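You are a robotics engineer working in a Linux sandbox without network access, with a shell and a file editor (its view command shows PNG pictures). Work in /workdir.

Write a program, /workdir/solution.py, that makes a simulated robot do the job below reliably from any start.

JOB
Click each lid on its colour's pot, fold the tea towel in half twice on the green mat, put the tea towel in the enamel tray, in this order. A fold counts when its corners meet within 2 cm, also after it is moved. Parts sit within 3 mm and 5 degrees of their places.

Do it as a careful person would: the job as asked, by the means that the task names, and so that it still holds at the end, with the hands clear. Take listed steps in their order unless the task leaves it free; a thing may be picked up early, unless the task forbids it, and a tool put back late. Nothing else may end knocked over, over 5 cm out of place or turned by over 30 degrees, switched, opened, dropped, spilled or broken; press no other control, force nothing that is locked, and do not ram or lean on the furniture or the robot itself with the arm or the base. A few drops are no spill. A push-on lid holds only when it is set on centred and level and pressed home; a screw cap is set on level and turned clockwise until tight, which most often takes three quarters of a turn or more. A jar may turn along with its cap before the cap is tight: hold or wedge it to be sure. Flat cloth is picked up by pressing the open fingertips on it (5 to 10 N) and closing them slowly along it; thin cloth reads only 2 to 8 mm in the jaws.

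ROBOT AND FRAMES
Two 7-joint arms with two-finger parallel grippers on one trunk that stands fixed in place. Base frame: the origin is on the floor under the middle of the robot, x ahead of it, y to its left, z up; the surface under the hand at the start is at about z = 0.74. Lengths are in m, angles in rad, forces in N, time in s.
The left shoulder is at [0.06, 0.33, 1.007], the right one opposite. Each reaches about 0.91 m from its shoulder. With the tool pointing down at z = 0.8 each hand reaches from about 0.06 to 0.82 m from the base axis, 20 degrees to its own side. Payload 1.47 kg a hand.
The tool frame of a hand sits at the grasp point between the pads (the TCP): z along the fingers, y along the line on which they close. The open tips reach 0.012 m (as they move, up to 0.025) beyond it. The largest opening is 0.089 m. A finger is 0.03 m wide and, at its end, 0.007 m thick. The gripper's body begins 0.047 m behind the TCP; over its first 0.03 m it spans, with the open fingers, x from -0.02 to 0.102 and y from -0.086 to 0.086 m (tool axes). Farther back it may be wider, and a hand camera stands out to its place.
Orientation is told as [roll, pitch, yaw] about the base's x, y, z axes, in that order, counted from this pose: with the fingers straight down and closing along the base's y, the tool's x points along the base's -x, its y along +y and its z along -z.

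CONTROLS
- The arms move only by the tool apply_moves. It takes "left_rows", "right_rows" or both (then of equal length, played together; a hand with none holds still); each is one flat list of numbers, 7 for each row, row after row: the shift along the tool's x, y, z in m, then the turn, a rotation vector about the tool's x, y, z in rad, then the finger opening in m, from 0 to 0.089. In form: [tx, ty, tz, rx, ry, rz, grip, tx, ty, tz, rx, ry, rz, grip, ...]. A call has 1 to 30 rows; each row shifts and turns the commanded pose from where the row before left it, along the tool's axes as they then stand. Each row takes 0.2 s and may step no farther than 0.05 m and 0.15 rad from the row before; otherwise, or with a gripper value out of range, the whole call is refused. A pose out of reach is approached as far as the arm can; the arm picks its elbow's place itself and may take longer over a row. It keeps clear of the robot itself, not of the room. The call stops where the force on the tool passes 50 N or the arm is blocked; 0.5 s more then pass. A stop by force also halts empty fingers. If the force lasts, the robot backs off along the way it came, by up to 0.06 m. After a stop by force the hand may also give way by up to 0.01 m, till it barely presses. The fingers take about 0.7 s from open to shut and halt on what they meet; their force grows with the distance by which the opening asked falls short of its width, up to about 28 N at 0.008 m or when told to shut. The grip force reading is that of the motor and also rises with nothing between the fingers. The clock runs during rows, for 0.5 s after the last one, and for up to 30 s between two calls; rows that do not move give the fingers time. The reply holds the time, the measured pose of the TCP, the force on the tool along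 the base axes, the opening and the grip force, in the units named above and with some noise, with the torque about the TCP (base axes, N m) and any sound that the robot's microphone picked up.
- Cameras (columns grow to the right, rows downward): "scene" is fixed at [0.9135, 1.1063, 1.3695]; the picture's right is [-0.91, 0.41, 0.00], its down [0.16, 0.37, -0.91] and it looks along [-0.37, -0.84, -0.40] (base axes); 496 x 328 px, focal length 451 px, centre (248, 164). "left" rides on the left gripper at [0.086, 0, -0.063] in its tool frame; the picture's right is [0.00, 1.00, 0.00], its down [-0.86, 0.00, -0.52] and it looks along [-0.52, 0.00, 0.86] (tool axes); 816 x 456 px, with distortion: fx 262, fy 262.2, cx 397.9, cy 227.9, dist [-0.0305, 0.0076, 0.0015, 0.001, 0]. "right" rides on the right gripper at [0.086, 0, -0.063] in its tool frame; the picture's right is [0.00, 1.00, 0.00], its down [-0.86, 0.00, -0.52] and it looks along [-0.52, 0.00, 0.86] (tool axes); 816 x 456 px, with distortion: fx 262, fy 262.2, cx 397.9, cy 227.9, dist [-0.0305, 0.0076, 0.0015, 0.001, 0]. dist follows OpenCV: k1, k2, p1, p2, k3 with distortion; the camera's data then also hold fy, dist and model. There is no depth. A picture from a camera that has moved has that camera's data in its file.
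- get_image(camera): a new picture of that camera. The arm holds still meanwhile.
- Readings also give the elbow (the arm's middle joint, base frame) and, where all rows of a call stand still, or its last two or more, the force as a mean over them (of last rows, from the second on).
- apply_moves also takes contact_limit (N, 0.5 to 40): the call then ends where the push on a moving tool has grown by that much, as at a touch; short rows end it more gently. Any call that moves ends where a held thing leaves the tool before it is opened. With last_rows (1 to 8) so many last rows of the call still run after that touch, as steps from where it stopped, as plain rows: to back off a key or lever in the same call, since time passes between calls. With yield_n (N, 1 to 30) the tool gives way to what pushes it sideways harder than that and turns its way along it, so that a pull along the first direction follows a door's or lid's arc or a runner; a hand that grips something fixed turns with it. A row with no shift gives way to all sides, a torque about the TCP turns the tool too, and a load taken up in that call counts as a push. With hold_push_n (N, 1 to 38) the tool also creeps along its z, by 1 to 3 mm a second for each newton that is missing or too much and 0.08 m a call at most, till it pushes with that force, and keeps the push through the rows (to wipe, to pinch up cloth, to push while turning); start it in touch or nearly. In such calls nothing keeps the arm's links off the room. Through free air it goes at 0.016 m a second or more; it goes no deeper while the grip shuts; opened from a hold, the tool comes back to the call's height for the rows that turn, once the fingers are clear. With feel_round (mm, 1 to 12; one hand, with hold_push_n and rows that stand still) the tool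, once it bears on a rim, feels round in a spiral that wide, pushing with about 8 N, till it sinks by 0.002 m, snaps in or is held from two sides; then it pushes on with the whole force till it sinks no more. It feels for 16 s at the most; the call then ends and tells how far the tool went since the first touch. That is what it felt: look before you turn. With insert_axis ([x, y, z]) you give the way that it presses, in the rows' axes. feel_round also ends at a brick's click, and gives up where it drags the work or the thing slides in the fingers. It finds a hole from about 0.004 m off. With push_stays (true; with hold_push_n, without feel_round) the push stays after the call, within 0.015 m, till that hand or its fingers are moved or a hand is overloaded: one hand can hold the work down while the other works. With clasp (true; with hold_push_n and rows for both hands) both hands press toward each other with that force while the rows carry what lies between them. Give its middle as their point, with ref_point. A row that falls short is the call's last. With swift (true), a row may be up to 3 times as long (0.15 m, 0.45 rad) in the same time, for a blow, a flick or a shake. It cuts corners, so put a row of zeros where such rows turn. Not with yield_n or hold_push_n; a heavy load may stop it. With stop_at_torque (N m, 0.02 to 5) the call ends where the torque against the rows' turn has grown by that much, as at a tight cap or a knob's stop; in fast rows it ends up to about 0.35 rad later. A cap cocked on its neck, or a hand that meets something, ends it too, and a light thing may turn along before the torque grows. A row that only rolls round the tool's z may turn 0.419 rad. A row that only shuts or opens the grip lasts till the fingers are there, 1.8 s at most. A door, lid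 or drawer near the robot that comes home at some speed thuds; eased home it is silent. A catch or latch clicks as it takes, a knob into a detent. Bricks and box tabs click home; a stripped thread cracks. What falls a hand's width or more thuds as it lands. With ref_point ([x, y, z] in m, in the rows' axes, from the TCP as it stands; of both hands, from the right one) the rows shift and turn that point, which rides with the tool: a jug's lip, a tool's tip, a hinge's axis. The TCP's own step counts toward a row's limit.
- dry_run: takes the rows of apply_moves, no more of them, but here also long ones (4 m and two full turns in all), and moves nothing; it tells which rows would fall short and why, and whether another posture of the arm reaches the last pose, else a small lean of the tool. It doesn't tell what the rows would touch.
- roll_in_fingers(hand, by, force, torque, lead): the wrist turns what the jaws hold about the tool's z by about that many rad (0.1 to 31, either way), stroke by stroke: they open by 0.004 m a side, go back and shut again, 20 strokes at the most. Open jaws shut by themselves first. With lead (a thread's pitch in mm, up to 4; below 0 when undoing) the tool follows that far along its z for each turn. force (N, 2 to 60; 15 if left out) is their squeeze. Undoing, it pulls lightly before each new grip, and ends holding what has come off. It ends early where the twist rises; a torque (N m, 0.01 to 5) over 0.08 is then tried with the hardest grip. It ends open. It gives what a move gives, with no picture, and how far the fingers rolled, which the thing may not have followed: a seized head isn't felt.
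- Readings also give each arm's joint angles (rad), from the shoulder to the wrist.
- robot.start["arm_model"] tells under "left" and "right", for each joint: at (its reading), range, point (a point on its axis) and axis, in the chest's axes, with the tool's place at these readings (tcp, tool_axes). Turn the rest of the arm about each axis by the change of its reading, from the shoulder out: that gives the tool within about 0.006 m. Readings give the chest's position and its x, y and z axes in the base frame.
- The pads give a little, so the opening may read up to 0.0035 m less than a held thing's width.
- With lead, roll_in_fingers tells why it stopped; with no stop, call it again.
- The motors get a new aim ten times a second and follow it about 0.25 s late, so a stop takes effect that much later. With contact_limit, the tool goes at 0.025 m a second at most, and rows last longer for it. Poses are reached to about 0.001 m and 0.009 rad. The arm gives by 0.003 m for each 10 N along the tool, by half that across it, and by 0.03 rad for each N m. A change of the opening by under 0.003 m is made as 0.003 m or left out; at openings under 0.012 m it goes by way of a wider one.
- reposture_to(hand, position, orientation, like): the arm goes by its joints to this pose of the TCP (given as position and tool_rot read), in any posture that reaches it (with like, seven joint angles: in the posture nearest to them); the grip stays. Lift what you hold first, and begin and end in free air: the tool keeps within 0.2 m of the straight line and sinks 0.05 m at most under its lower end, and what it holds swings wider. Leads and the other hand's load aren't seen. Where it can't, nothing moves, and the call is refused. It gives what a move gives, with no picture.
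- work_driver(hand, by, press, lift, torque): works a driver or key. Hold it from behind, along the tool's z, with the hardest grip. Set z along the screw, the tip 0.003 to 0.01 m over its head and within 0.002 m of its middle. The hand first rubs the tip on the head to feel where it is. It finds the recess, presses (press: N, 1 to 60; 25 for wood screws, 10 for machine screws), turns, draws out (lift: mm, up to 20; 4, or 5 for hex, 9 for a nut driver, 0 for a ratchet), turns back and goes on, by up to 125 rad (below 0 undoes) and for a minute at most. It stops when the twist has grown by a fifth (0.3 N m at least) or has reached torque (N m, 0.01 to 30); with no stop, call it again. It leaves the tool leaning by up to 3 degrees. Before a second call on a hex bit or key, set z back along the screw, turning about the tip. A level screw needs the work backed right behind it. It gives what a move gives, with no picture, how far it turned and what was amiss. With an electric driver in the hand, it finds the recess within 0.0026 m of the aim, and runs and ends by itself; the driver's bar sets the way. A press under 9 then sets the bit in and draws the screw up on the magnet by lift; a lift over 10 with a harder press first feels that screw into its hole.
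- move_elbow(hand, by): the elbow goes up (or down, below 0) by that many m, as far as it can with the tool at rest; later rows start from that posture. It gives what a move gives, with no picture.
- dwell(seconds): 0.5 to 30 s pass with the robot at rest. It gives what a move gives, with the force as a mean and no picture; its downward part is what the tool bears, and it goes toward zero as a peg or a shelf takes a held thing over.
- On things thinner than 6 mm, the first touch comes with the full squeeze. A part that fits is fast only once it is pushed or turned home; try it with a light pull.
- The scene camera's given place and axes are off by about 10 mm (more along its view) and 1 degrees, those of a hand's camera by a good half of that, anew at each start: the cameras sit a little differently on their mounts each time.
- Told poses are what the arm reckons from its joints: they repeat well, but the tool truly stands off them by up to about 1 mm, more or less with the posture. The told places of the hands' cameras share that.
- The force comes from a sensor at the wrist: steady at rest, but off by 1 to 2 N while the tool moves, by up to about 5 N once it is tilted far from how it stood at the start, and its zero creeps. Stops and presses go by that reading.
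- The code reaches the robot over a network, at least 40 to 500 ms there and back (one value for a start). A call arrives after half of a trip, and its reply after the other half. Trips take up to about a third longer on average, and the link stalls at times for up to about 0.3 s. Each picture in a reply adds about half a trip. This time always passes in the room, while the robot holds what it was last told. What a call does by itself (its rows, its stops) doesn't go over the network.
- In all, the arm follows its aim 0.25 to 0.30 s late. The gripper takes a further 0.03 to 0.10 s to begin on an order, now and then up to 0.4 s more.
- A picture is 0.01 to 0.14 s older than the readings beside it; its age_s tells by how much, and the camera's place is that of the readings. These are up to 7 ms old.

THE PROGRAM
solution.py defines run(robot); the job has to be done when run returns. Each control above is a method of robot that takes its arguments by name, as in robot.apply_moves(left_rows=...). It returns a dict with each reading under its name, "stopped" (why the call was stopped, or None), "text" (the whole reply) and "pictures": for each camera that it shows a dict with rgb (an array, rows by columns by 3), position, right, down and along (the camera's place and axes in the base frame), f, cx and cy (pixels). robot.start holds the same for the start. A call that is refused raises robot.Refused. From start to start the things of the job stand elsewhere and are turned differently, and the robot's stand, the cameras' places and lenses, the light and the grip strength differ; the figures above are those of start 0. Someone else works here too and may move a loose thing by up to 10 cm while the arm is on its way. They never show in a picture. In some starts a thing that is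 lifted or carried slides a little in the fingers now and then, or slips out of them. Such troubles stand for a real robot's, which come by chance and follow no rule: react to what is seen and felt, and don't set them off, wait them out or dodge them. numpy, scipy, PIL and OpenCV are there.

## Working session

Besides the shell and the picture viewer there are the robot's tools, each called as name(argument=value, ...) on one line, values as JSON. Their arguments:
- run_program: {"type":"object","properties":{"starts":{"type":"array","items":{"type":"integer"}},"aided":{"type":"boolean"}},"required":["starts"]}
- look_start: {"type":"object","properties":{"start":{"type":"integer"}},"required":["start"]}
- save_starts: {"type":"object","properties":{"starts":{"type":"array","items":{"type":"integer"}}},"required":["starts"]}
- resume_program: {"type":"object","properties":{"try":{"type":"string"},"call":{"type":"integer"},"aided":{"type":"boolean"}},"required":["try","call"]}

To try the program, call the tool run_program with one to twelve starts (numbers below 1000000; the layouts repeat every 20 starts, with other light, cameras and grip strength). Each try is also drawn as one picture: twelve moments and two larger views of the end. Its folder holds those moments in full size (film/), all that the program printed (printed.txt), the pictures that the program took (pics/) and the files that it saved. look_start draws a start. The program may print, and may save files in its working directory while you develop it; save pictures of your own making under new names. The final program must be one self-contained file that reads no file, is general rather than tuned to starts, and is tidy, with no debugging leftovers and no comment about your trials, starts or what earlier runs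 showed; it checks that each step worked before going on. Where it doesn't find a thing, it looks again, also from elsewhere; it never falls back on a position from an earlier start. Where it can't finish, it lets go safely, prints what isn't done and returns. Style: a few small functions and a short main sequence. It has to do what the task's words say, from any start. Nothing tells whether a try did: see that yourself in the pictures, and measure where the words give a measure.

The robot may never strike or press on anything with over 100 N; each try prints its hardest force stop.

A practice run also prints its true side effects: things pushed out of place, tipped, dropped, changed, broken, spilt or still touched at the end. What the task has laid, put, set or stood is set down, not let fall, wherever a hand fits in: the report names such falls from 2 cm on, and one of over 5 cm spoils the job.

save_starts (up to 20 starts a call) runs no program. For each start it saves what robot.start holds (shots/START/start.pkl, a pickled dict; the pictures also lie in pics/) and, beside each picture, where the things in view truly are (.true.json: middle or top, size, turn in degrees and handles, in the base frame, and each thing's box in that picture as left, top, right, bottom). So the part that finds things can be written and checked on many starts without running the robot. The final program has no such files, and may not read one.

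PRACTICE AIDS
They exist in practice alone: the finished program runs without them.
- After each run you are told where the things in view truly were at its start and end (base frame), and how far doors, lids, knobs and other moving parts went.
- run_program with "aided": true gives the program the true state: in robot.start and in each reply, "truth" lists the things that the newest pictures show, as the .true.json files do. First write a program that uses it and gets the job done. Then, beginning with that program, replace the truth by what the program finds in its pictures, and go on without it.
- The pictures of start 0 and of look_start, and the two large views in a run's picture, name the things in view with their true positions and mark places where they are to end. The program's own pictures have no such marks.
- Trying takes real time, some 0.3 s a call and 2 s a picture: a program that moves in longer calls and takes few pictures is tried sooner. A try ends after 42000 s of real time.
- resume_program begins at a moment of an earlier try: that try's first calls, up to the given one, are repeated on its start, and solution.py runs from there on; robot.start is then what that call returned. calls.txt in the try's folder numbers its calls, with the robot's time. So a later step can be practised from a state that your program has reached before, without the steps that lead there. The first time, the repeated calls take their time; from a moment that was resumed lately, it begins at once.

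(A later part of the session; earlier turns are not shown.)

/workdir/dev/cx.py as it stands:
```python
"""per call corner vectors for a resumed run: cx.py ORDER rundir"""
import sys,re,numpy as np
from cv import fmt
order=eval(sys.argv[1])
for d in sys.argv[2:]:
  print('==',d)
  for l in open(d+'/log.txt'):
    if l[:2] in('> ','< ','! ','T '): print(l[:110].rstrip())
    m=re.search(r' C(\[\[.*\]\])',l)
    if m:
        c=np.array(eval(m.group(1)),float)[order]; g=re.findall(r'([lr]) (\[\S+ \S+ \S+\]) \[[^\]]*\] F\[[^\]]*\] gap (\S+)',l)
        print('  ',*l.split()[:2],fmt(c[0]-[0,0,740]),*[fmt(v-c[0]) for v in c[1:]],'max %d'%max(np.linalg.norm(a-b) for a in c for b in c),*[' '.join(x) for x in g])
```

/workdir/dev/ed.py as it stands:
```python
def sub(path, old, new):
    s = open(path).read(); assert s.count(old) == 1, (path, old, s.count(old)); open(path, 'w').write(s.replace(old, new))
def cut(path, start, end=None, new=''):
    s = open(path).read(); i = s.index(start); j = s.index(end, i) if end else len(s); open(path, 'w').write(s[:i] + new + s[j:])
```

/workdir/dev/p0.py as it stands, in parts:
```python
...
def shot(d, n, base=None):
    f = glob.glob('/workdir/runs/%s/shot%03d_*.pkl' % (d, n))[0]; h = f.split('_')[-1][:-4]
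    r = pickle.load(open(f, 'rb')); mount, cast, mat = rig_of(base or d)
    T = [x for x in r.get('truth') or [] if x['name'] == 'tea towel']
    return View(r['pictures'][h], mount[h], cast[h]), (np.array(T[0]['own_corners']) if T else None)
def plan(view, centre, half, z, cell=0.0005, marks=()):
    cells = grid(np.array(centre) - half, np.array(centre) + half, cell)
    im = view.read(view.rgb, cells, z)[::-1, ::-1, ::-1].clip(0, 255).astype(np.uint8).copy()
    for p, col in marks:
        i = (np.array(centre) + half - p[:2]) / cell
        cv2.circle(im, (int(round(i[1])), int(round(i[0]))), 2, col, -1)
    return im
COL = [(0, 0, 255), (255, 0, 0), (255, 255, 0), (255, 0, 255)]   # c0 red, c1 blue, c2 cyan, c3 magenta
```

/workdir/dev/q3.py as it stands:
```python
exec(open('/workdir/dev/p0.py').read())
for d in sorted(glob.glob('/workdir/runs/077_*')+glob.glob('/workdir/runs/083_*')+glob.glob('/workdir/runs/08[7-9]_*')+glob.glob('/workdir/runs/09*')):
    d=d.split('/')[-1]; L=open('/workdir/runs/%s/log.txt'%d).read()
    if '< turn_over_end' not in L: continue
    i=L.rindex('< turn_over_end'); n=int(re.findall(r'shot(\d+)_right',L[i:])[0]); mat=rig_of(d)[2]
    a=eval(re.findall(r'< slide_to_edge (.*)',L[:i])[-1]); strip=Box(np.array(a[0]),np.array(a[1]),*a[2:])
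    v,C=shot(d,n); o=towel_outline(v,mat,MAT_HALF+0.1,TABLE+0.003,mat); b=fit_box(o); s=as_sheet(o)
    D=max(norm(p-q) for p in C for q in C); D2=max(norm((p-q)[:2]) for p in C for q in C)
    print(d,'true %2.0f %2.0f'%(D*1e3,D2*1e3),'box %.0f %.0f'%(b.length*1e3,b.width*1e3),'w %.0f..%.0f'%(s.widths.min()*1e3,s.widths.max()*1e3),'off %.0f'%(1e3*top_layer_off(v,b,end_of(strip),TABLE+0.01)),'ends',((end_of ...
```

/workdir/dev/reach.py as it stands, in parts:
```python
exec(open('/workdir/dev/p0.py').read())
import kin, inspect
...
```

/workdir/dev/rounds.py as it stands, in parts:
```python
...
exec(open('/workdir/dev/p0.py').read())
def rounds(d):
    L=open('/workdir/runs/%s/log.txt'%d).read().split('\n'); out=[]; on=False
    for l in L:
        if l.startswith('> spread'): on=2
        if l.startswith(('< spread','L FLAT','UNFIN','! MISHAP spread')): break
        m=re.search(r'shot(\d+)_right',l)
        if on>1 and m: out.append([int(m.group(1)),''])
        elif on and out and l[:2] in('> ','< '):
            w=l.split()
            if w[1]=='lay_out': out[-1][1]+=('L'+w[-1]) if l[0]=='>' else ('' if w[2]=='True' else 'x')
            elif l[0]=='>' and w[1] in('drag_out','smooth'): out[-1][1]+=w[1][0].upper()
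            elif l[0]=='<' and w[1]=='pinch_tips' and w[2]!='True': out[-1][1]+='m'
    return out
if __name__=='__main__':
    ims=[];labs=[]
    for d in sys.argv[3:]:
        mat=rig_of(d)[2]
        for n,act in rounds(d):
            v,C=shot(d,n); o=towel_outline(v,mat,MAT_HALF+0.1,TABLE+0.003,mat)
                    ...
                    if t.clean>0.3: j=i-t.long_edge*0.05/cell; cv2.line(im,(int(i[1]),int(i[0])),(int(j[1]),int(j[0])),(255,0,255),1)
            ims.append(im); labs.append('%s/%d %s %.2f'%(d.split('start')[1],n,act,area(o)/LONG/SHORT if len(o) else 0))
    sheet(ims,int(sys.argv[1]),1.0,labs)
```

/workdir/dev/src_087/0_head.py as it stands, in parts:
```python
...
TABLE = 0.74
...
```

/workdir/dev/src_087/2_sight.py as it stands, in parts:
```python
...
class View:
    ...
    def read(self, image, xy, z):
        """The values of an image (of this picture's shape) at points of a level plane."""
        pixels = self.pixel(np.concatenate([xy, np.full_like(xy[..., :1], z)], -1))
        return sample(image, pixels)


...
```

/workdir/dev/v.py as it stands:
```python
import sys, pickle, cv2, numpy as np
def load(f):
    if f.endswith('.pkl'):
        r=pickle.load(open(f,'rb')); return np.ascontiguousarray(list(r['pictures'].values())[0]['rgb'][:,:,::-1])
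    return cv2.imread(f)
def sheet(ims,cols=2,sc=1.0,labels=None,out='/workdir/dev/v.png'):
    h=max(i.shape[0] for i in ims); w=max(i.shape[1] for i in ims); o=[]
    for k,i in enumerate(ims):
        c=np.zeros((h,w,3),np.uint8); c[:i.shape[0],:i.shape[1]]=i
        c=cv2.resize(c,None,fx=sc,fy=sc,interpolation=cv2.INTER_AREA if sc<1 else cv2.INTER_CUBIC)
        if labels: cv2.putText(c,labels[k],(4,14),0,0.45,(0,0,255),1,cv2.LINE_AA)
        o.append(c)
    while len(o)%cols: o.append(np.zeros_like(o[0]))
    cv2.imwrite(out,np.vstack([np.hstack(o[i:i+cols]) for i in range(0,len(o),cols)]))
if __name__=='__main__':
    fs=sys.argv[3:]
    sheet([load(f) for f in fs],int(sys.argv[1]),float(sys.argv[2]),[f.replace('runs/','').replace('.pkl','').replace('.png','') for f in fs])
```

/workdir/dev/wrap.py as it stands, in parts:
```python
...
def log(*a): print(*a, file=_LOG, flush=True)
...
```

```bash
cd /workdir; python3 dev/cv.py runs/087_* | grep -E "==|flat|fold_|hand_over|lay_in|MISHAP"; grep -H MISHAP runs/087_*/log.txt; python3 dev/q3.py | grep 087;  python3 dev/crop.py 4 1 runs/087_start20{0,1,2,3,5,6,7} runs/087_start21{1,4,7}
```

```text
== runs/087_start200 [3, 0, 1, 2]
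  flat z [1 4 1 1] edges [314, 426, 314, 435]
  fold_first     L F-N (  3,  5,  1)  R F-N (  6,  9, -1) z [7 8 2 3]
  fold_second    (  2,  5,  2) (  1, -3,  8) ( -5,  6,  5) z0 6 max 11
  hand_over      ( -1, -2,  6) ( -1, -7,  2) ( -4,  0,  6) z0 294 max 8
  lay_in_tray    ( -3,  6, -1) ( -6,  1, -5) ( -4,  7, -6) z0 22 max 10
== runs/087_start201 [3, 0, 1, 2]
  flat z [3 4 1 1] edges [312, 432, 314, 436]
  fold_first     L F-N (  3, -2,  5)  R F-N (  4,  1, -2) z [1 6 1 3]
  fold_second    (  3, -2,  4) ( -1, -7, 11) ( -5, -5, 10) z0 1 max 13
  hand_over      (-19, -1, -2) (-30,  1,-12) (-34,  2,-10) z0 300 max 35
  lay_in_tray    ( -4, -1, -8) ( -4, -4, -9) ( -4, -3,-11) z0 25 max 12
== runs/087_start202 [0, 3, 2, 1]
  flat z [ 1 10  6  1] edges [311, 433, 313, 432]
  fold_first     L F-N (  4, -4,  8)  R F-N (  4, -1,  8) z [ 4 12 13  5]
  fold_second    (  6,  0,  6) (  6,  2,  8) ( -1, -6, 10) z0 1 max 11
  hand_over      ( -1,-12,  2) ( -3,-13,  5) ( -7,-20, -3) z0 293 max 21
  lay_in_tray    (-10, -3, -4) (-12,  0, -5) (-12, -6, -9) z0 23 max 16
== runs/087_start203 [3, 0, 1, 2]
  flat z [2 1 4 1] edges [311, 423, 310, 434]
  fold_first     L F-N ( -1,  0,  2)  R F-N (  4, 11,  6) z [5 7 7 1]
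  fold_second    ( -1,  0,  2) ( -3, -2,  5) ( -8,  5, 14) z0 2 max 16
  hand_over      (  2, -3,  0) ( -1, -4,  0) (-11, -2,  5) z0 292 max 13
  lay_in_tray    ( -4,  4, -1) ( -4,  6, -4) ( -5, 11,-14) z0 28 max 18
== runs/087_start205 [3, 0, 1, 2]
  flat z [1 3 1 1] edges [314, 432, 316, 436]
  fold_first     L F-N (  2, -5,  7)  R F-N (  2,  2,  1) z [ 5 12  4  3]
  fold_second    (  3, -4,  6) (  5, -3, 11) (  3, -3, 13) z0 1 max 13
  hand_over      ( -7,-10,  0) ( -7,-13,  3) ( -7,-16,  1) z0 294 max 17
  lay_in_tray    ( -5, -3, -7) ( -9, -1, -9) (-10, -3,-10) z0 24 max 14
== runs/087_start206 [3, 0, 1, 2]
  flat z [1 6 1 1] edges [314, 433, 313, 435]
  fold_first     L F-N (  2,  0,  6)  R F-N (  2,  5,  0) z [ 7 13  3  3]
  fold_second    (  2,  0,  5) ( -1, -6,  9) ( -3, -2, 11) z0 1 max 11
  hand_over      ( -3, -6,  3) ( -6,-10, -2) ( -8,-10, -1) z0 296 max 12
  lay_in_tray    ( -5,  2, -3) ( -6, -3, -7) ( -6,  0, -9) z0 23 max 10
== runs/087_start207 [1, 2, 3, 0]
  flat z [1 1 1 1] edges [311, 430, 315, 435]
  fold_first     L F-N ( 18,  5, 11)  R F-N (  1,  5,  4) z [15 26  5  1]
  fold_second    ( 17,  7,  9) ( 17,  0,  7) ( 17,  0,  9) z0 12 max 20
  hand_over      (  1, -7,  6) ( -3,-15,  1) ( -7,-21,  0) z0 295 max 22
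  lay_in_tray    (-10,  2, -2) (-13, -5, -5) (-13, -7, -6) z0 20 max 15
== runs/087_start209 [0, 3, 2, 1]
  flat z [ 1 13  2  1] edges [312, 424, 313, 435]
  fold_first     L F-N (  1,-11, 12)  R F-N (  1, -5,  5) z [ 3 15 11  6]
  MISHAP fold_second the ends of the second fold do not meet (  3, -6,  3) (  1, -5,  4) (  0,-15,  6) z0 1 max 16
  MISHAP spread the towel could not be spread out L F-N (-125,-159,-19)  R F-N ( 41,-234, 13) z [20  1 19  6]
== runs/087_start211 [1, 2, 3, 0]
  flat z [14  1  1  8] edges [306, 429, 308, 428]
  fold_first     L F-N (  7,  3,  4)  R F-N (  1,  6,  1) z [1 5 2 1]
  fold_second    (  5,  0,  3) ( -9, -7, 10) (-13, -4, 35) z0 1 max 37
  hand_over      ( -4,-15,  9) (-19,-13, -2) (-39,-10,  6) z0 281 max 40
  lay_in_tray    (-11,  4, -9) (  0, -4,-16) (-14,  9,-18) z0 32 max 24
== runs/087_start214 [1, 2, 3, 0]
  flat z [3 1 1 1] edges [315, 428, 312, 435]
  fold_first     L F-N (  3,  0,  2)  R F-N (  5,  5,  3) z [1 3 4 1]
  fold_second    (  3, -1,  1) ( -3,  3,  9) ( -7,  3, 12) z0 1 max 15
  hand_over      ( -1, -7,  1) (-17, -5,  3) (-18, -3,  2) z0 293 max 18
  lay_in_tray    ( -6,  0, -1) ( -4,  4,-10) ( -2,  5,-11) z0 25 max 12
== runs/087_start217 [2, 1, 0, 3]
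  flat z [2 5 5 1] edges [311, 428, 313, 434]
  fold_first     L F-N (  1, -9,  5)  R F-N (  1, -4,  2) z [2 7 5 3]
  fold_second    (  1, -8,  4) ( -3, -4, 12) ( -5,-11, 13) z0 1 max 17
  hand_over      ( -8,-12, -2) (-13,-10,  1) (-15,-15, -8) z0 295 max 22
  lay_in_tray    ( -6, -6, -7) ( -4, -1, -6) ( -3, -8, -9) z0 25 max 12
== runs/087_start218 no fold
runs/087_start207/log.txt:! MISHAP fold_second the ends of the second fold do not meet
runs/087_start209/log.txt:! MISHAP fold_second the ends of the second fold do not meet
runs/087_start209/log.txt:! MISHAP spread the towel could not be spread out
runs/087_start211/log.txt:! MISHAP lay_in_tray the towel does not lie folded in the tray
runs/087_start217/log.txt:! MISHAP fold_second the ends of the second fold do not meet
runs/087_start218/log.txt:! MISHAP spread the towel could not be spread out
087_start200 true 11 11 box 221 161 w 158..164 off 7 ends [-1. -1.]
087_start201 true 13  9 box 218 160 w 160..163 off 9 ends [-0. -2.]
087_start202 true 12 11 box 222 160 w 158..163 off 11 ends [-1. -2.]
087_start203 true 17  9 box 223 161 w 160..168 off 5 ends [-2.  0.]
087_start205 true 14  6 box 222 160 w 158..167 off 10 ends [ 0. -3.]
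087_start206 true 12  7 box 218 159 w 158..163 off 10 ends [-0. -2.]
087_start207 true 20 18 box 220 160 w 158..162 off 13 ends [-0. -2.]
087_start209 true 16 15 box 219 158 w 156..161 off 15 ends [-0. -2.]
087_start211 true 38 18 box 223 161 w 158..167 off 9 ends [-1. -2.]
087_start214 true 15 11 box 222 160 w 158..163 off 8 ends [ 0. -2.]
087_start217 true 18 12 box 221 162 w 160..166 off 9 ends [-2.  0.]
```

View /workdir/dev/v.png

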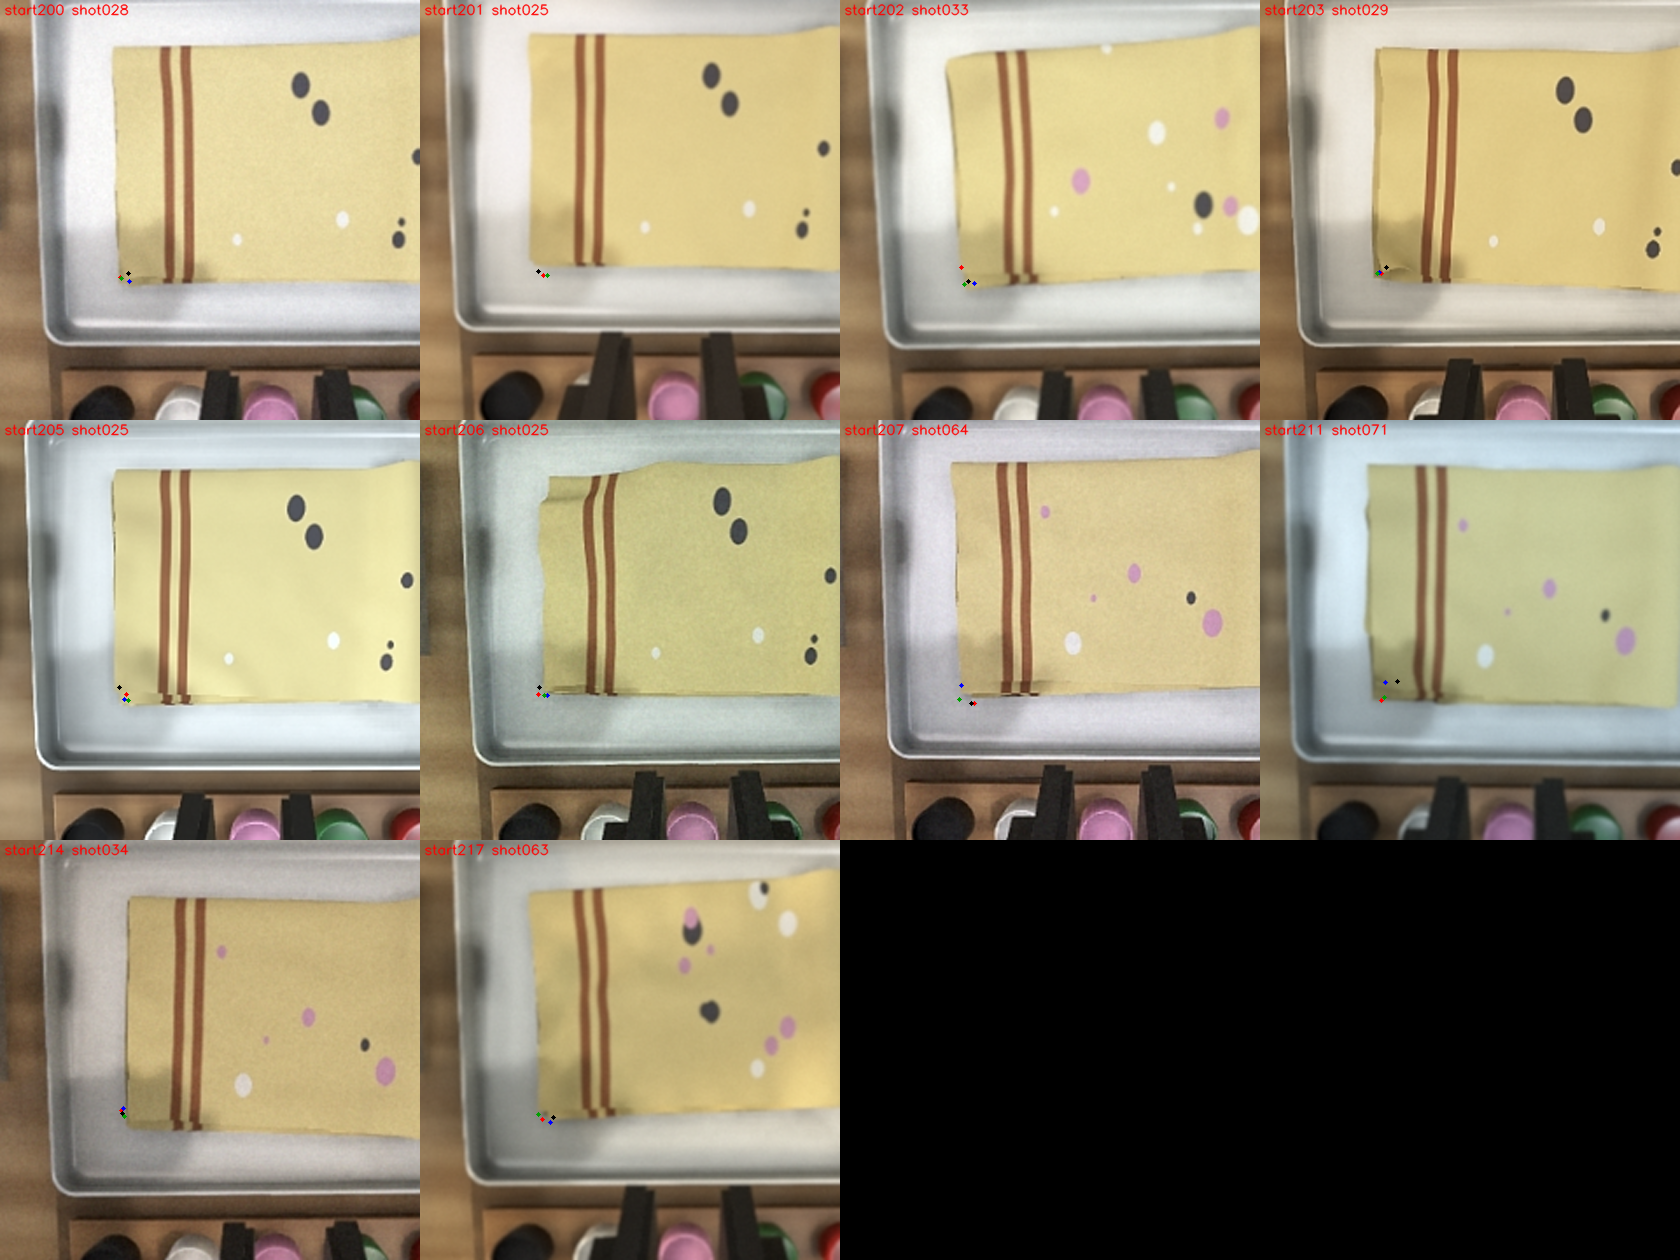

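```bash
cd /workdir; cat > dev/mis.py <<'E'
import sys,re,numpy as np
for d in sys.argv[1:]:
    L=open(d+'/log.txt').read().split('\n')
    for i,l in enumerate(L):
        if l.startswith('! MISHAP') and 'spread' not in l:
            print(d[-12:],l)
            for k in range(i-1,i-12,-1):
                m=re.search(r'(shot\d+_\w+) (\[\[.*\]\])',L[k])
                if L[k].startswith('< '): print('      ',L[k][:120])
                if m:
                    C=np.array(eval(m.group(2)))*1e3; print('      ',m.group(1),(C-C[np.argmin(C[:,2])]).round().astype(int).tolist(),'max %d'%max(np.linalg.norm(a-b) for a in C for b in C)); break
E
python3 dev/mis.py runs/087_*; cat > dev/rr.py <<'E'
import sys,re
for d in sys.argv[1:]:
    out=''
    for l in open(d+'/log.txt'):
        w=l.split()
        if l[:2] not in('> ','< ','! '): continue
        if w[1]=='lay_out': out+=(' L'+w[-1]) if l[0]=='>' else ('' if w[2]=='True' else 'x')
        elif l[0]=='>' and w[1] in('drag_out','smoothed','fetch'): out+=' '+w[1][0].upper()
        elif l[0]=='>' and w[1]=='smooth': out+='.'
        elif l[0]=='<' and w[1]=='smooth' and w[2]!='True': out+='!'
        elif l[0]=='<' and w[1]=='smoothed' and w[2]=='None': out+='x'
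        elif l[0]=='<' and w[1]=='pinch_tips' and w[2]!='True': out+=' m'
        elif l[0]=='>' and w[1]=='fold_first': out+=' |'
        elif l[0]=='<' and w[1]=='lay_in_tray': out+=' DONE'
        elif l[0]=='!': out+=' [%s]\n             '%w[2]
    print(d[-12:],out)
E
python3 dev/rr.py runs/087_*; sed -i 's/        if m and on>1/XX/' dev/rounds.py
```

```text
087_start207 ! MISHAP fold_second the ends of the second fold do not meet
       < top_layer_off 0.0150
       < folded ([0.5112, -0.2136], [-0.0046, 1.0], 0.2198, 0.1624)
       shot037_right [[3, 6, 6], [0, 0, 0], [-5, 9, 0], [-6, -6, 6]] max 16
087_start209 ! MISHAP fold_second the ends of the second fold do not meet
       < top_layer_off 0.0150
       < folded ([0.4601, -0.3663], [-0.0149, 0.9999], 0.2188, 0.1581)
       shot024_right [[0, 0, 0], [0, -15, 6], [1, -5, 4], [3, -6, 3]] max 16
087_start211 ! MISHAP lay_in_tray the towel does not lie folded in the tray
       < top_layer_off 0.0420
       < folded ([0.6044, 0.3732], [-0.0399, 0.9992], 0.2134, 0.1522)
       < find_tray ([0.6001, 0.3688], [-0.0007, 1.0], 0.3040, 0.2344)
       shot052_left [[7, 5, 7], [0, 0, 0], [1, 2, 8], [1, -1, 8]] max 11
087_start217 ! MISHAP fold_second the ends of the second fold do not meet
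       < top_layer_off 0.0140
       < folded ([0.421, -0.2628], [-0.0001, 1.0], 0.2216, 0.1618)
       shot030_right [[0, 0, 0], [-2, -18, 18], [3, -8, 9], [1, -7, 5]] max 25
087_start200  D L1 L1 L1 L1 L-1 L1 S.. | L-1 DONE
087_start201  D L1 L1 L-1 S.. | L-1 DONE
087_start202  D L1 D D L1 L1 L-1 S.. | L-1 DONE
087_start203  D L1 L1 L-1 L-1x L1 S.. | L-1 DONE
087_start205  D L1 L1 L-1 S.. | L-1 DONE
087_start206  D L1 L1 L-1 S.. | L-1 DONE
087_start207  D D D L1 L1 L-1 S...x L1 L-1x L1 L1 L-1 S.. | L-1 [fold_second]
              D L1 L1 L-1 S....x L1 S.. | L-1 DONE
087_start209  D D L1 L1 L-1 L1 S.. | L-1 [fold_second]
              D L1 L1 L1 L-1x D L1 L1 L1 D L1 L1 L1 D [spread]
             
087_start211  D L1 L-1 S....x L1 L-1 S..!x L1 L-1x S.. | L-1 [lay_in_tray]
              F D D L1 L1 L-1 S.. | L-1 DONE
087_start214  D L1 D L1 L1 L1 L-1 L-1 L-1 L-1 L-1 L-1 L1 S.. | L-1 DONE
087_start217  D L1 L1 L-1 L1 L-1 S.. | L-1 [fold_second]
              D D D L1 L1 L1 L-1 L1 S..!x L1x L-1 S.. | L-1 DONE
087_start218  D L1 L1 L-1 L1 S....x L1 L-1 S..!x L1x D L1 L1 L1 [spread]
             
```

```bash
cd /workdir; python3 - <<'E'
import sys; sys.path.insert(0,'dev')
from ed import *
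p='dev/rounds.py'
cut(p,"def rounds(d):","if __name__",'''def rounds(d):
    L=open('/workdir/runs/%s/log.txt'%d).read().split('\\n'); out=[]; on=False; sm=False
    for l in L:
        if l.startswith('> spread'): on=True
        if l.startswith(('< spread','UNFIN','! MISHAP spread')): on=False
        if l.startswith('> smooth '): sm=True
        if l.startswith('< smooth '): sm=False
        m=re.search(r'shot(\\d+)_right',l)
        if on and m and not sm: out.append([int(m.group(1)),''])
        elif on and out and l[:2] in('> ','< '):
            w=l.split()
            if w[1]=='lay_out': out[-1][1]+=('L'+w[-1]) if l[0]=='>' else ('' if w[2]=='True' else 'x')
            elif l[0]=='>' and w[1] in('drag_out','smooth','fetch'): out[-1][1]+=w[1][0].upper()
            elif l[0]=='<' and w[1]=='smooth' and w[2]!='True': out[-1][1]+='!'
            elif l[0]=='<' and w[1]=='pinch_tips' and w[2]!='True': out[-1][1]+='m'
    return out
''')
E
python3 dev/rounds.py 9 0.0027 087_start209 087_start218 087_start214 087_start211; cp dev/v.png dev/v1.png; python3 dev/v.py 2 1 runs/087_start211/shot052_left.pkl runs/087_start217/shot030_right.pkl runs/087_start207/shot037_right.pkl runs/087_start209/shot024_right.pkl
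```

```text
(no output)
```

View /workdir/dev/v1.png

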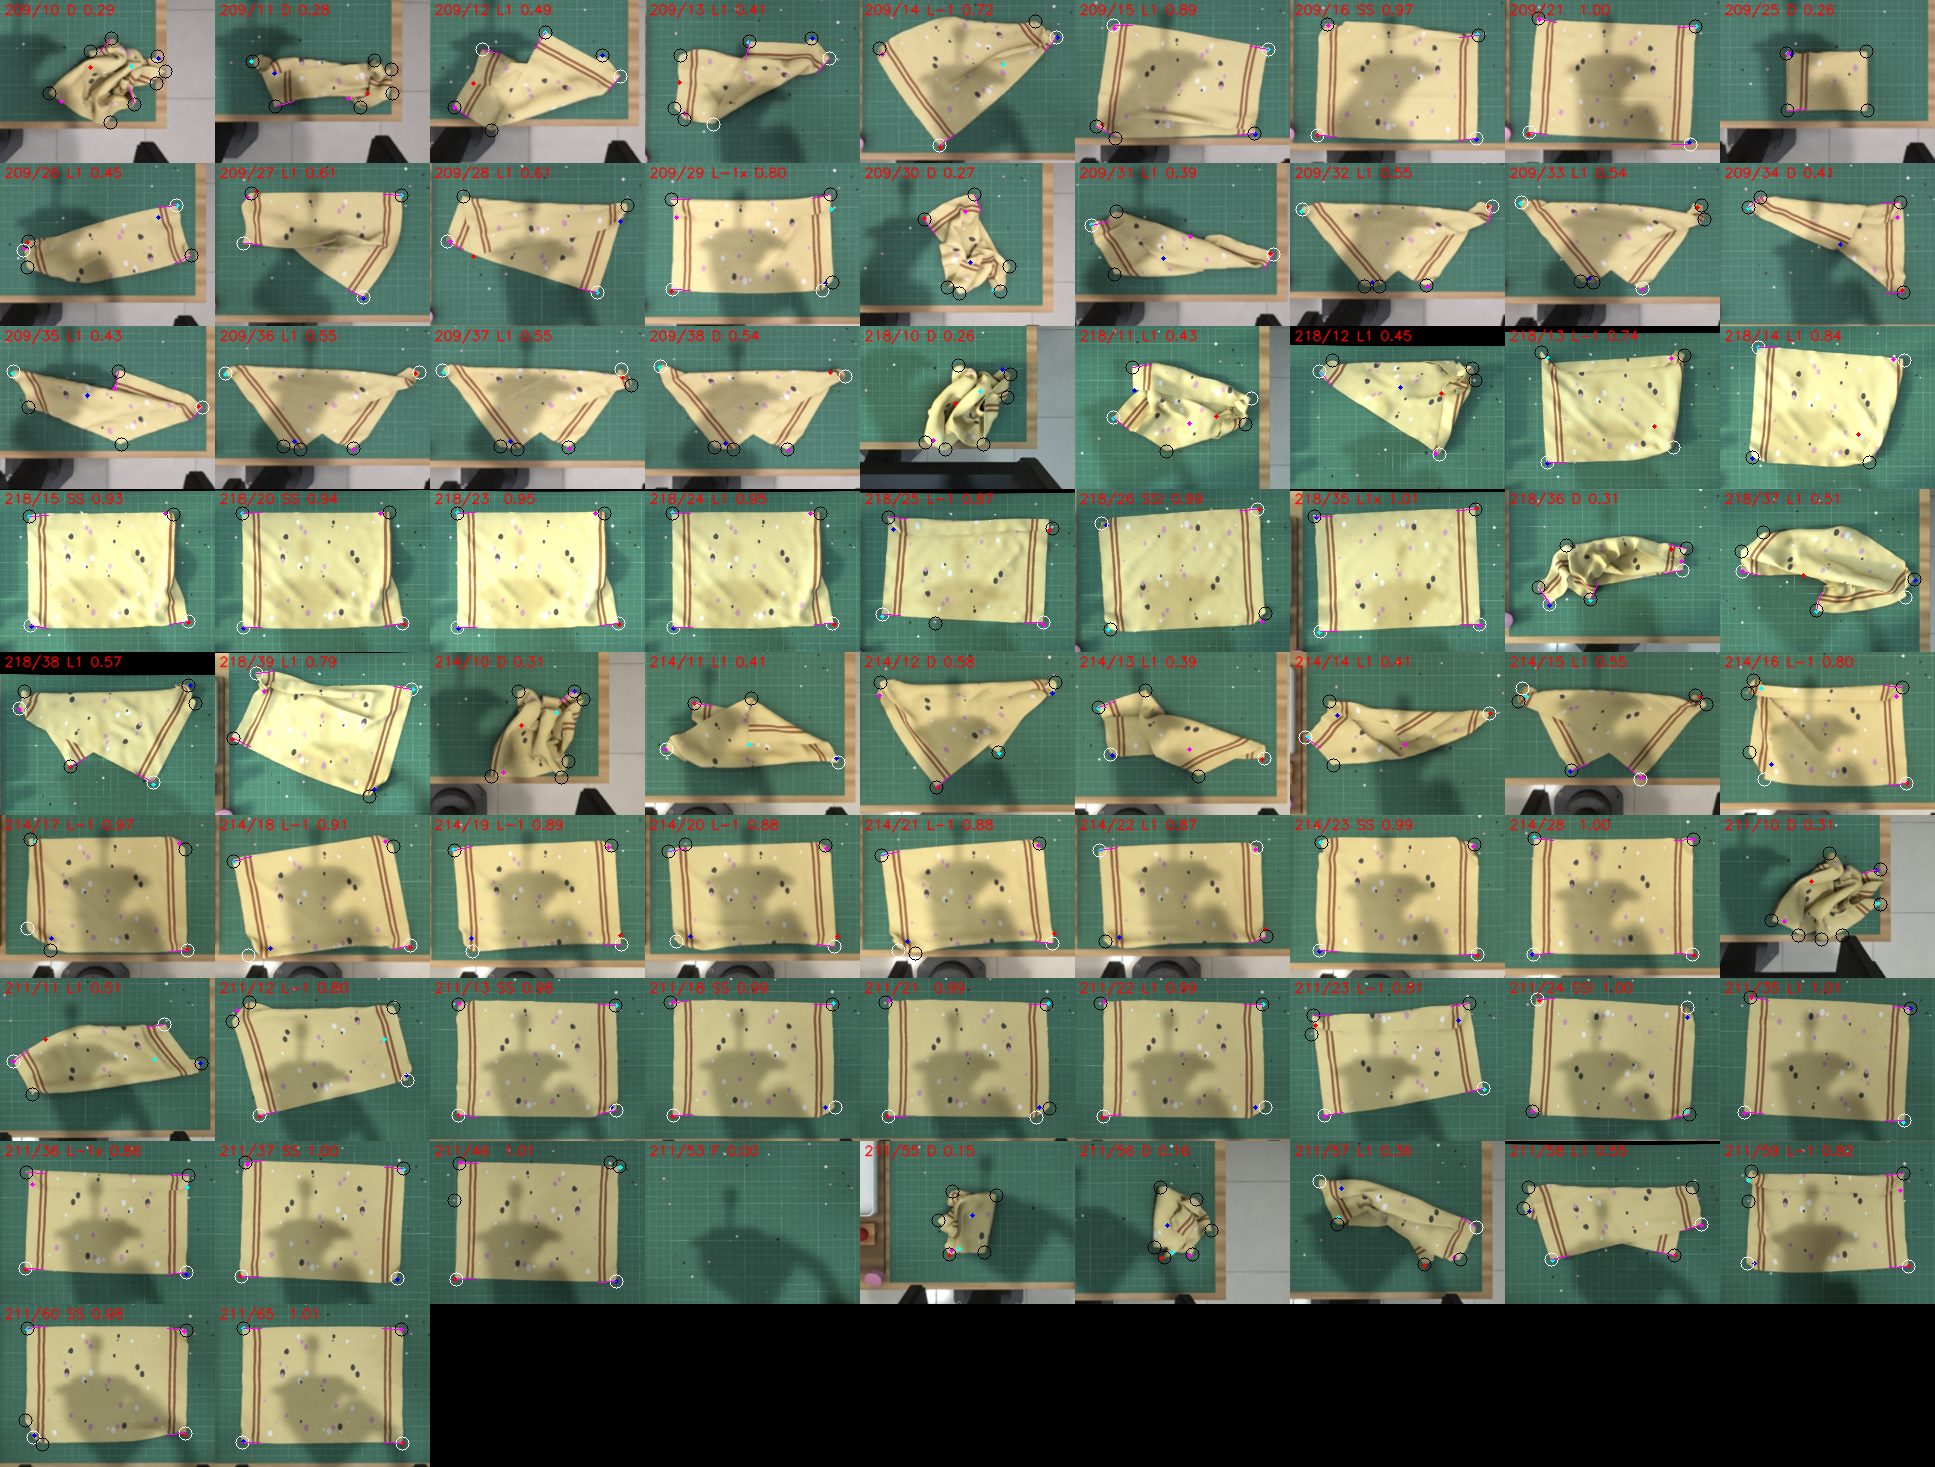

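View /workdir/dev/v.png

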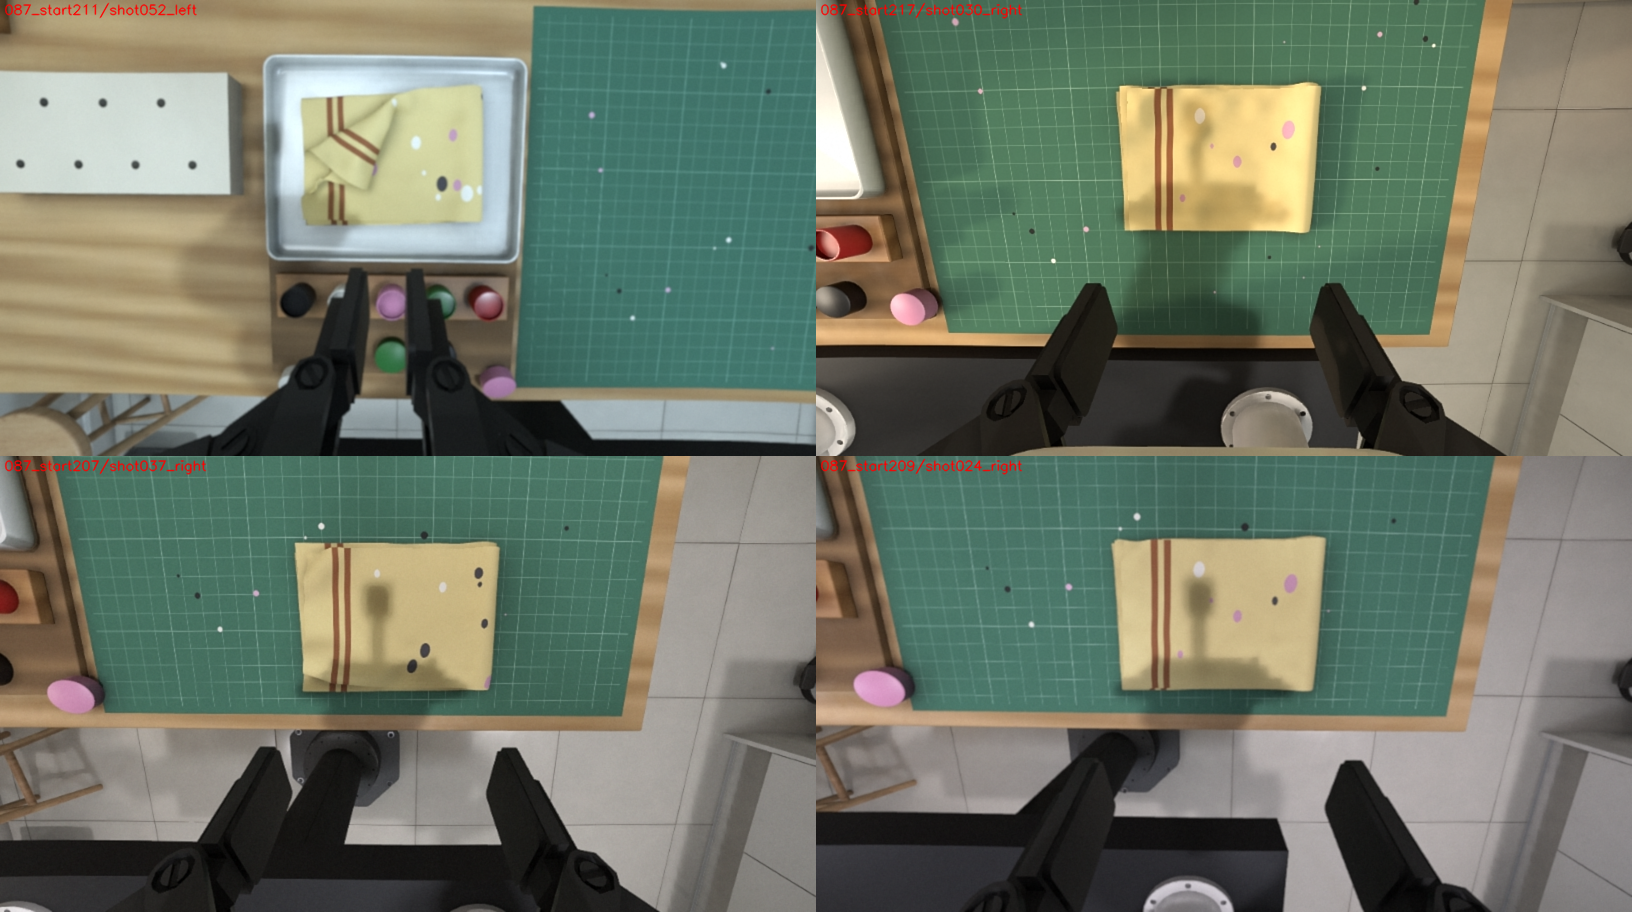

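```bash
cd /workdir; cat > dev/lift.py <<'E'
import sys,re,numpy as np
rows=[]
for d in sys.argv[1:]:
    L=open(d+'/log.txt').read().split('\n'); s=''
    for i,l in enumerate(L):
        if l.startswith('> smoothed'): s+='\n   '
        if l.startswith('> smooth '): s+=' ['
        if l.startswith('< smooth '): s+=']'
        if l.startswith('< corner_close_up'):
            p,h=eval(l[18:]); m=re.search(r'(shot\d+_\w+) (\[\[.*\]\])',L[i-2]); C=np.array(eval(m.group(2))); k=np.argmin(np.linalg.norm(C[:,:2]-p,axis=1))
            z=(C[k,2]-0.74)*1e3; rows.append((h*1e3,z)); s+=' %s%d:%d/%d'%(m.group(1).split('_')[1][0],k,round(h*1e3),round(z))
            if np.linalg.norm(C[k,:2]-p)>0.009: s+='(%d)'%(1e3*np.linalg.norm(C[k,:2]-p))
    print(d[-12:],s)
E
python3 dev/lift.py runs/087_*
```

```text
087_start200 
    [ l3:5/1 r2:-2/1] [ l0:2/4 r1:-18/1(11)]
087_start201 
    [ l3:-27/3 r2:-42/1] [ l0:1/4 r1:-2/1]
087_start202 
    [ l0:-2/1 r1:-11/1(10)] [ l3:8/12 r2:5/7 l3:7/10 r2:3/6 l3:6/10 l3:8/10 l3:5/10]
087_start203 
    [ l3:6/3 r2:-3/1 l3:5/2 l3:4/2] [ l0:2/1 r1:-11/4(11)]
087_start205 
    [ l3:0/1 r2:1/1] [ l0:-2/3 r1:0/1]
087_start206 
    [ l3:3/1 r2:-1/1] [ l0:4/6 r1:0/1]
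087_start207 
    [ l1:4/1 r0:-27/1] [ l2:3/1 r3:-7/4] [ r3:-7/3]
    [ l2:-7/1 r3:3/3] [ l1:3/10 r0:-1/1]
    [ l1:5/9(37) r0:-31/2] [ l2:2/4 r3:6/12(9) r3:-4/1] [ l1:0/3(21)] [ l2:0/4(52)]
    [ l1:-1/1 r0:-4/1] [ l2:-2/1 r3:-4/1]
087_start209 
    [ l0:-4/1 r1:-4/1] [ l3:-6/13(14) r2:-2/2]
087_start211 
    [ l0:-1/1 r1:-1/1(39)] [ l3:0/3 r2:-1/1] [ r1:0/1(40)] [ r2:0/1]
    [ l3:0/1 r2:0/1(21)] [ l0:9/11 r1:22/21(15) l0:6/10 r1:13/13 l0:5/10 r1:10/10 r1:10/9 r1:10/9]
    [ l0:1/1 r1:-3/1] [ l3:-3/3 r2:5/8 r2:5/7 r2:7/7 r2:7/7 r2:5/6]
    [ l1:2/13 r0:3/8] [ l2:1/1 r3:0/1]
087_start214 
    [ l1:2/2 r0:-1/1] [ l2:-71/1 r3:0/1]
087_start217 
    [ l0:3/6 r1:9/6 r1:9/7 r1:5/5] [ l3:9/11(14) r2:4/7 l3:9/11 l3:14/14 l3:9/9 l3:6/9]
    [ l1:0/1 r0:1/2] [ l2:8/1 r3:4/5 l2:25/1 l2:28/1 l2:29/1 l2:30/1]
    [ l2:-1/2 r3:13/7(10) r3:5/7 r3:-4/1] [ l1:-2/5 r0:4/5]
087_start218 
    [ l1:1/4 r0:-11/4(11)] [ l2:0/1 r3:-1/1(28)] [ r0:-11/4(11)] [ r3:2/1(27)]
    [ l2:1/3 r3:3/1] [ l1:17/21(10) r0:-2/1 l1:13/16 l1:11/15 l1:9/15 l1:11/16]
```

```bash
cd /workdir; python3 dev/cx.py "[1,2,3,0]" runs/087_start211 | tac | awk '/^< fold_second/{f=1} f{print} /^> fold_first/{if(f)exit}' | tac | cut -c1-150; cat > /tmp/a.py <<'E'
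exec(open('/workdir/dev/p0.py').read())
ims=[];labs=[]
for d,n in (('087_start211',68),('087_start217',30),('083_start191',None),('087_start207',37),('087_start209',24),('087_start203',None),('087_start200',None),('087_start207',None)):
    L=open('/workdir/runs/%s/log.txt'%d).read()
    if n is None or n==68: i=L.rindex('< turn_over_end'); n=int(re.findall(r'shot(\d+)_right',L[i:])[0])
    v,C=shot(d,n); ims.append(plan(v,C.mean(0)[:2]-[0.02,0.02],np.array([0.06,0.06]),TABLE+0.008,0.0003,[(p,q) for p,q in zip(C,COL)])); labs.append('%s/%d %s'%(d[-3:],n,((C[:,2]-0.74)*1e3).round().astype(int)))
sheet(ims,4,1.0,labs)
E
python3 /tmp/a.py
```

```text
> fold_first <(747, 2)>
   #360 t=812.3 (362,121, 14) (306,  2,-13) (302,-427,-13) ( -6,-428, -6) max 531 l [0.5112, 0.1018, 0.8304] 0.0449 r [0.5127, -0.2874, 0.8295] 0.0449
   #361 t=813.9 (362,121, 14) (306,  2,-13) (302,-427,-13) ( -6,-428, -6) max 531 l [0.5099, 0.1018, 0.7702] 0.0449 r [0.5114, -0.2882, 0.7695] 0.0449
   #362 t=823.8 (381,119, 15) (272,  7,-14) (267,-427,-14) ( -3,-430, -7) max 516 l [0.5112, 0.1009, 0.7664] 0.0048 r [0.5127, -0.2883, 0.766] 0.0023
> lay_out 0.1465, 0.0050, -1
   #363 t=827.1 (414,108, 75) ( 14,  8, -7) (  9,-416, -6) (-12,-426,  0) max 434 l [0.419, 0.0884, 0.9732] 0.0023 r [0.4197, -0.2888, 0.9733] 0.0023
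   #364 t=829.2 (407, 97, 75) ( 13,  6, -7) ( 20,-423, -7) (  1,-428,  1) max 434 r [0.4206, -0.3133, 0.9737] 0.0023
   #365 t=833.0 (526,114,  1) (  7,  3,  4) (  5,-429,  1) (  4,-434,  0) max 437 l [0.3946, 0.0983, 0.7735] 0.0023 r [0.3943, -0.2975, 0.7733] 0.0023
   #366 t=835.2 (526,114,  1) (  7,  3,  4) (  5,-428,  1) (  4,-434,  0) max 437 l [0.3949, 0.0978, 0.7736] 0.0276 r [0.3942, -0.2975, 0.7733] 0.0283
   #367 t=836.5 (526,114,  1) (  7,  3,  4) (  5,-428,  1) (  4,-434,  0) max 437 l [0.3689, 0.0977, 0.8035] 0.0276 r [0.369, -0.2981, 0.8041] 0.0283
< lay_out True
   #368 t=839.4 (526,114,  1) (  7,  3,  4) (  5,-428,  1) (  4,-434,  0) max 437 l [0.449, 0.3781, 1.0193] 0.0888 r [0.3905, -0.1012, 0.9513] 0.0888
> folded <(593, 2)>, 0.4330, 0.0120
< folded ([0.4588, -0.1003], [-0.0082, 1.0], 0.4401, 0.1588)
< fold_first ([0.4588, -0.1003], [-0.0082, 1.0], 0.4401, 0.1588)
> fold_second ([0.4588, -0.1003], [-0.0082, 1.0], 0.4401, 0.1588)
> slide_to_edge ([0.4588, -0.1003], [-0.0082, 1.0], 0.4401, 0.1588), 0.4200, [0.0, 1.0], -0.1300
   #370 t=841.4 (526,114,  1) (  7,  3,  4) (  5,-428,  1) (  4,-434,  0) max 437 r [0.459, -0.2313, 0.8215] 0.0848
   #371 t=843.7 (526,114,  1) (  7,  3,  4) (  5,-428,  1) (  4,-434,  0) max 437 r [0.4594, -0.2286, 0.7626] 0.0848
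   #372 t=845.5 (526,114,  1) (  7,  3,  4) (  6,-428,  1) (  4,-434,  0) max 437 r [0.46, -0.2289, 0.7561] 0.0852
   #373 t=849.2 (492,-60,  1) (  7,  2,  4) (  1,-428, -7) ( -1,-428,-14) max 430 r [0.4212, -0.4041, 0.7556] 0.0861
   #374 t=852.4 (492,-61,  1) (  6,  2,  4) (  0,-427, -7) ( -1,-428,-14) max 430 l [0.4498, 0.3803, 1.0206] 0.0888 r [0.3416, -0.2757, 0.9507] 0.0888
< slide_to_edge ([0.4212, -0.2751], [0.005, 1.0], 0.4401, 0.1588)
> take_overhang 0.4252, -3.1416
   #376 t=854.2 (492,-61,  1) (  6,  2,  4) (  0,-427, -7) ( -1,-428,-14) max 430 r [0.4241, -0.5058, 0.8462] 0.0747
   #377 t=856.1 (492,-61,  1) (  6,  2,  4) (  0,-427, -7) ( -1,-428,-14) max 430 r [0.4264, -0.46, 0.7493] 0.0747
   #378 t=857.4 (492,-61,  1) (  6,  2,  4) ( -4,-429,  1) ( -6,-434, -1) max 436 r [0.425, -0.46, 0.7803] 0.0747
   #379 t=860.4 (492,-65,  1) (  8,  2,  4) ( -3,-431,  5) ( -5,-434,  4) max 436 r [0.4256, -0.4901, 0.7657] 0.0029
< take_overhang None
> turn_over_end ([0.4212, -0.2751], [0.005, 1.0], 0.4401, 0.1588), [0.4252, -0.4755]
   #380 t=865.2 (492,-65,  1) (  7,  2,  4) (-15,-14, 40) ( -4,-31, 70) max 76 r [0.426, -0.0945, 0.8159] 0.0029
   #381 t=866.7 (493,-62,  1) (  9, -1,  8) (-10, -7, 11) ( -8,-19, 44) max 48 r [0.4283, -0.0681, 0.7735] 0.0029
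   #382 t=867.8 (494,-62,  1) (  8,  0,  6) (-11, -7, 10) ( -9, -8, 38) max 39 r [0.4282, -0.0679, 0.7736] 0.0137
   #383 t=870.0 (497,-62,  1) (  5,  0,  3) ( -9, -7, 10) (-13, -4, 35) max 37 r [0.4272, -0.008, 0.8185] 0.0137
< turn_over_end None
   #384 t=871.6 (497,-62,  1) (  5,  0,  3) ( -9, -7, 10) (-13, -4, 35) max 37 l [0.4485, 0.3803, 1.0198] 0.0888 r [0.3432, -0.1645, 0.9492] 0.0888
> folded <(386, 2)>, 0.2165, 0.0180
< folded ([0.4219, -0.1684], [-0.0046, 1.0], 0.2234, 0.1607)
> top_layer_off ([0.4219, -0.1684], [-0.0046, 1.0], 0.2234, 0.1607), [0.4223, -0.0551], 0.7500
< top_layer_off 0.0090
< fold_second ([0.4219, -0.1684], [-0.0046, 1.0], 0.2234, 0.1607)
```

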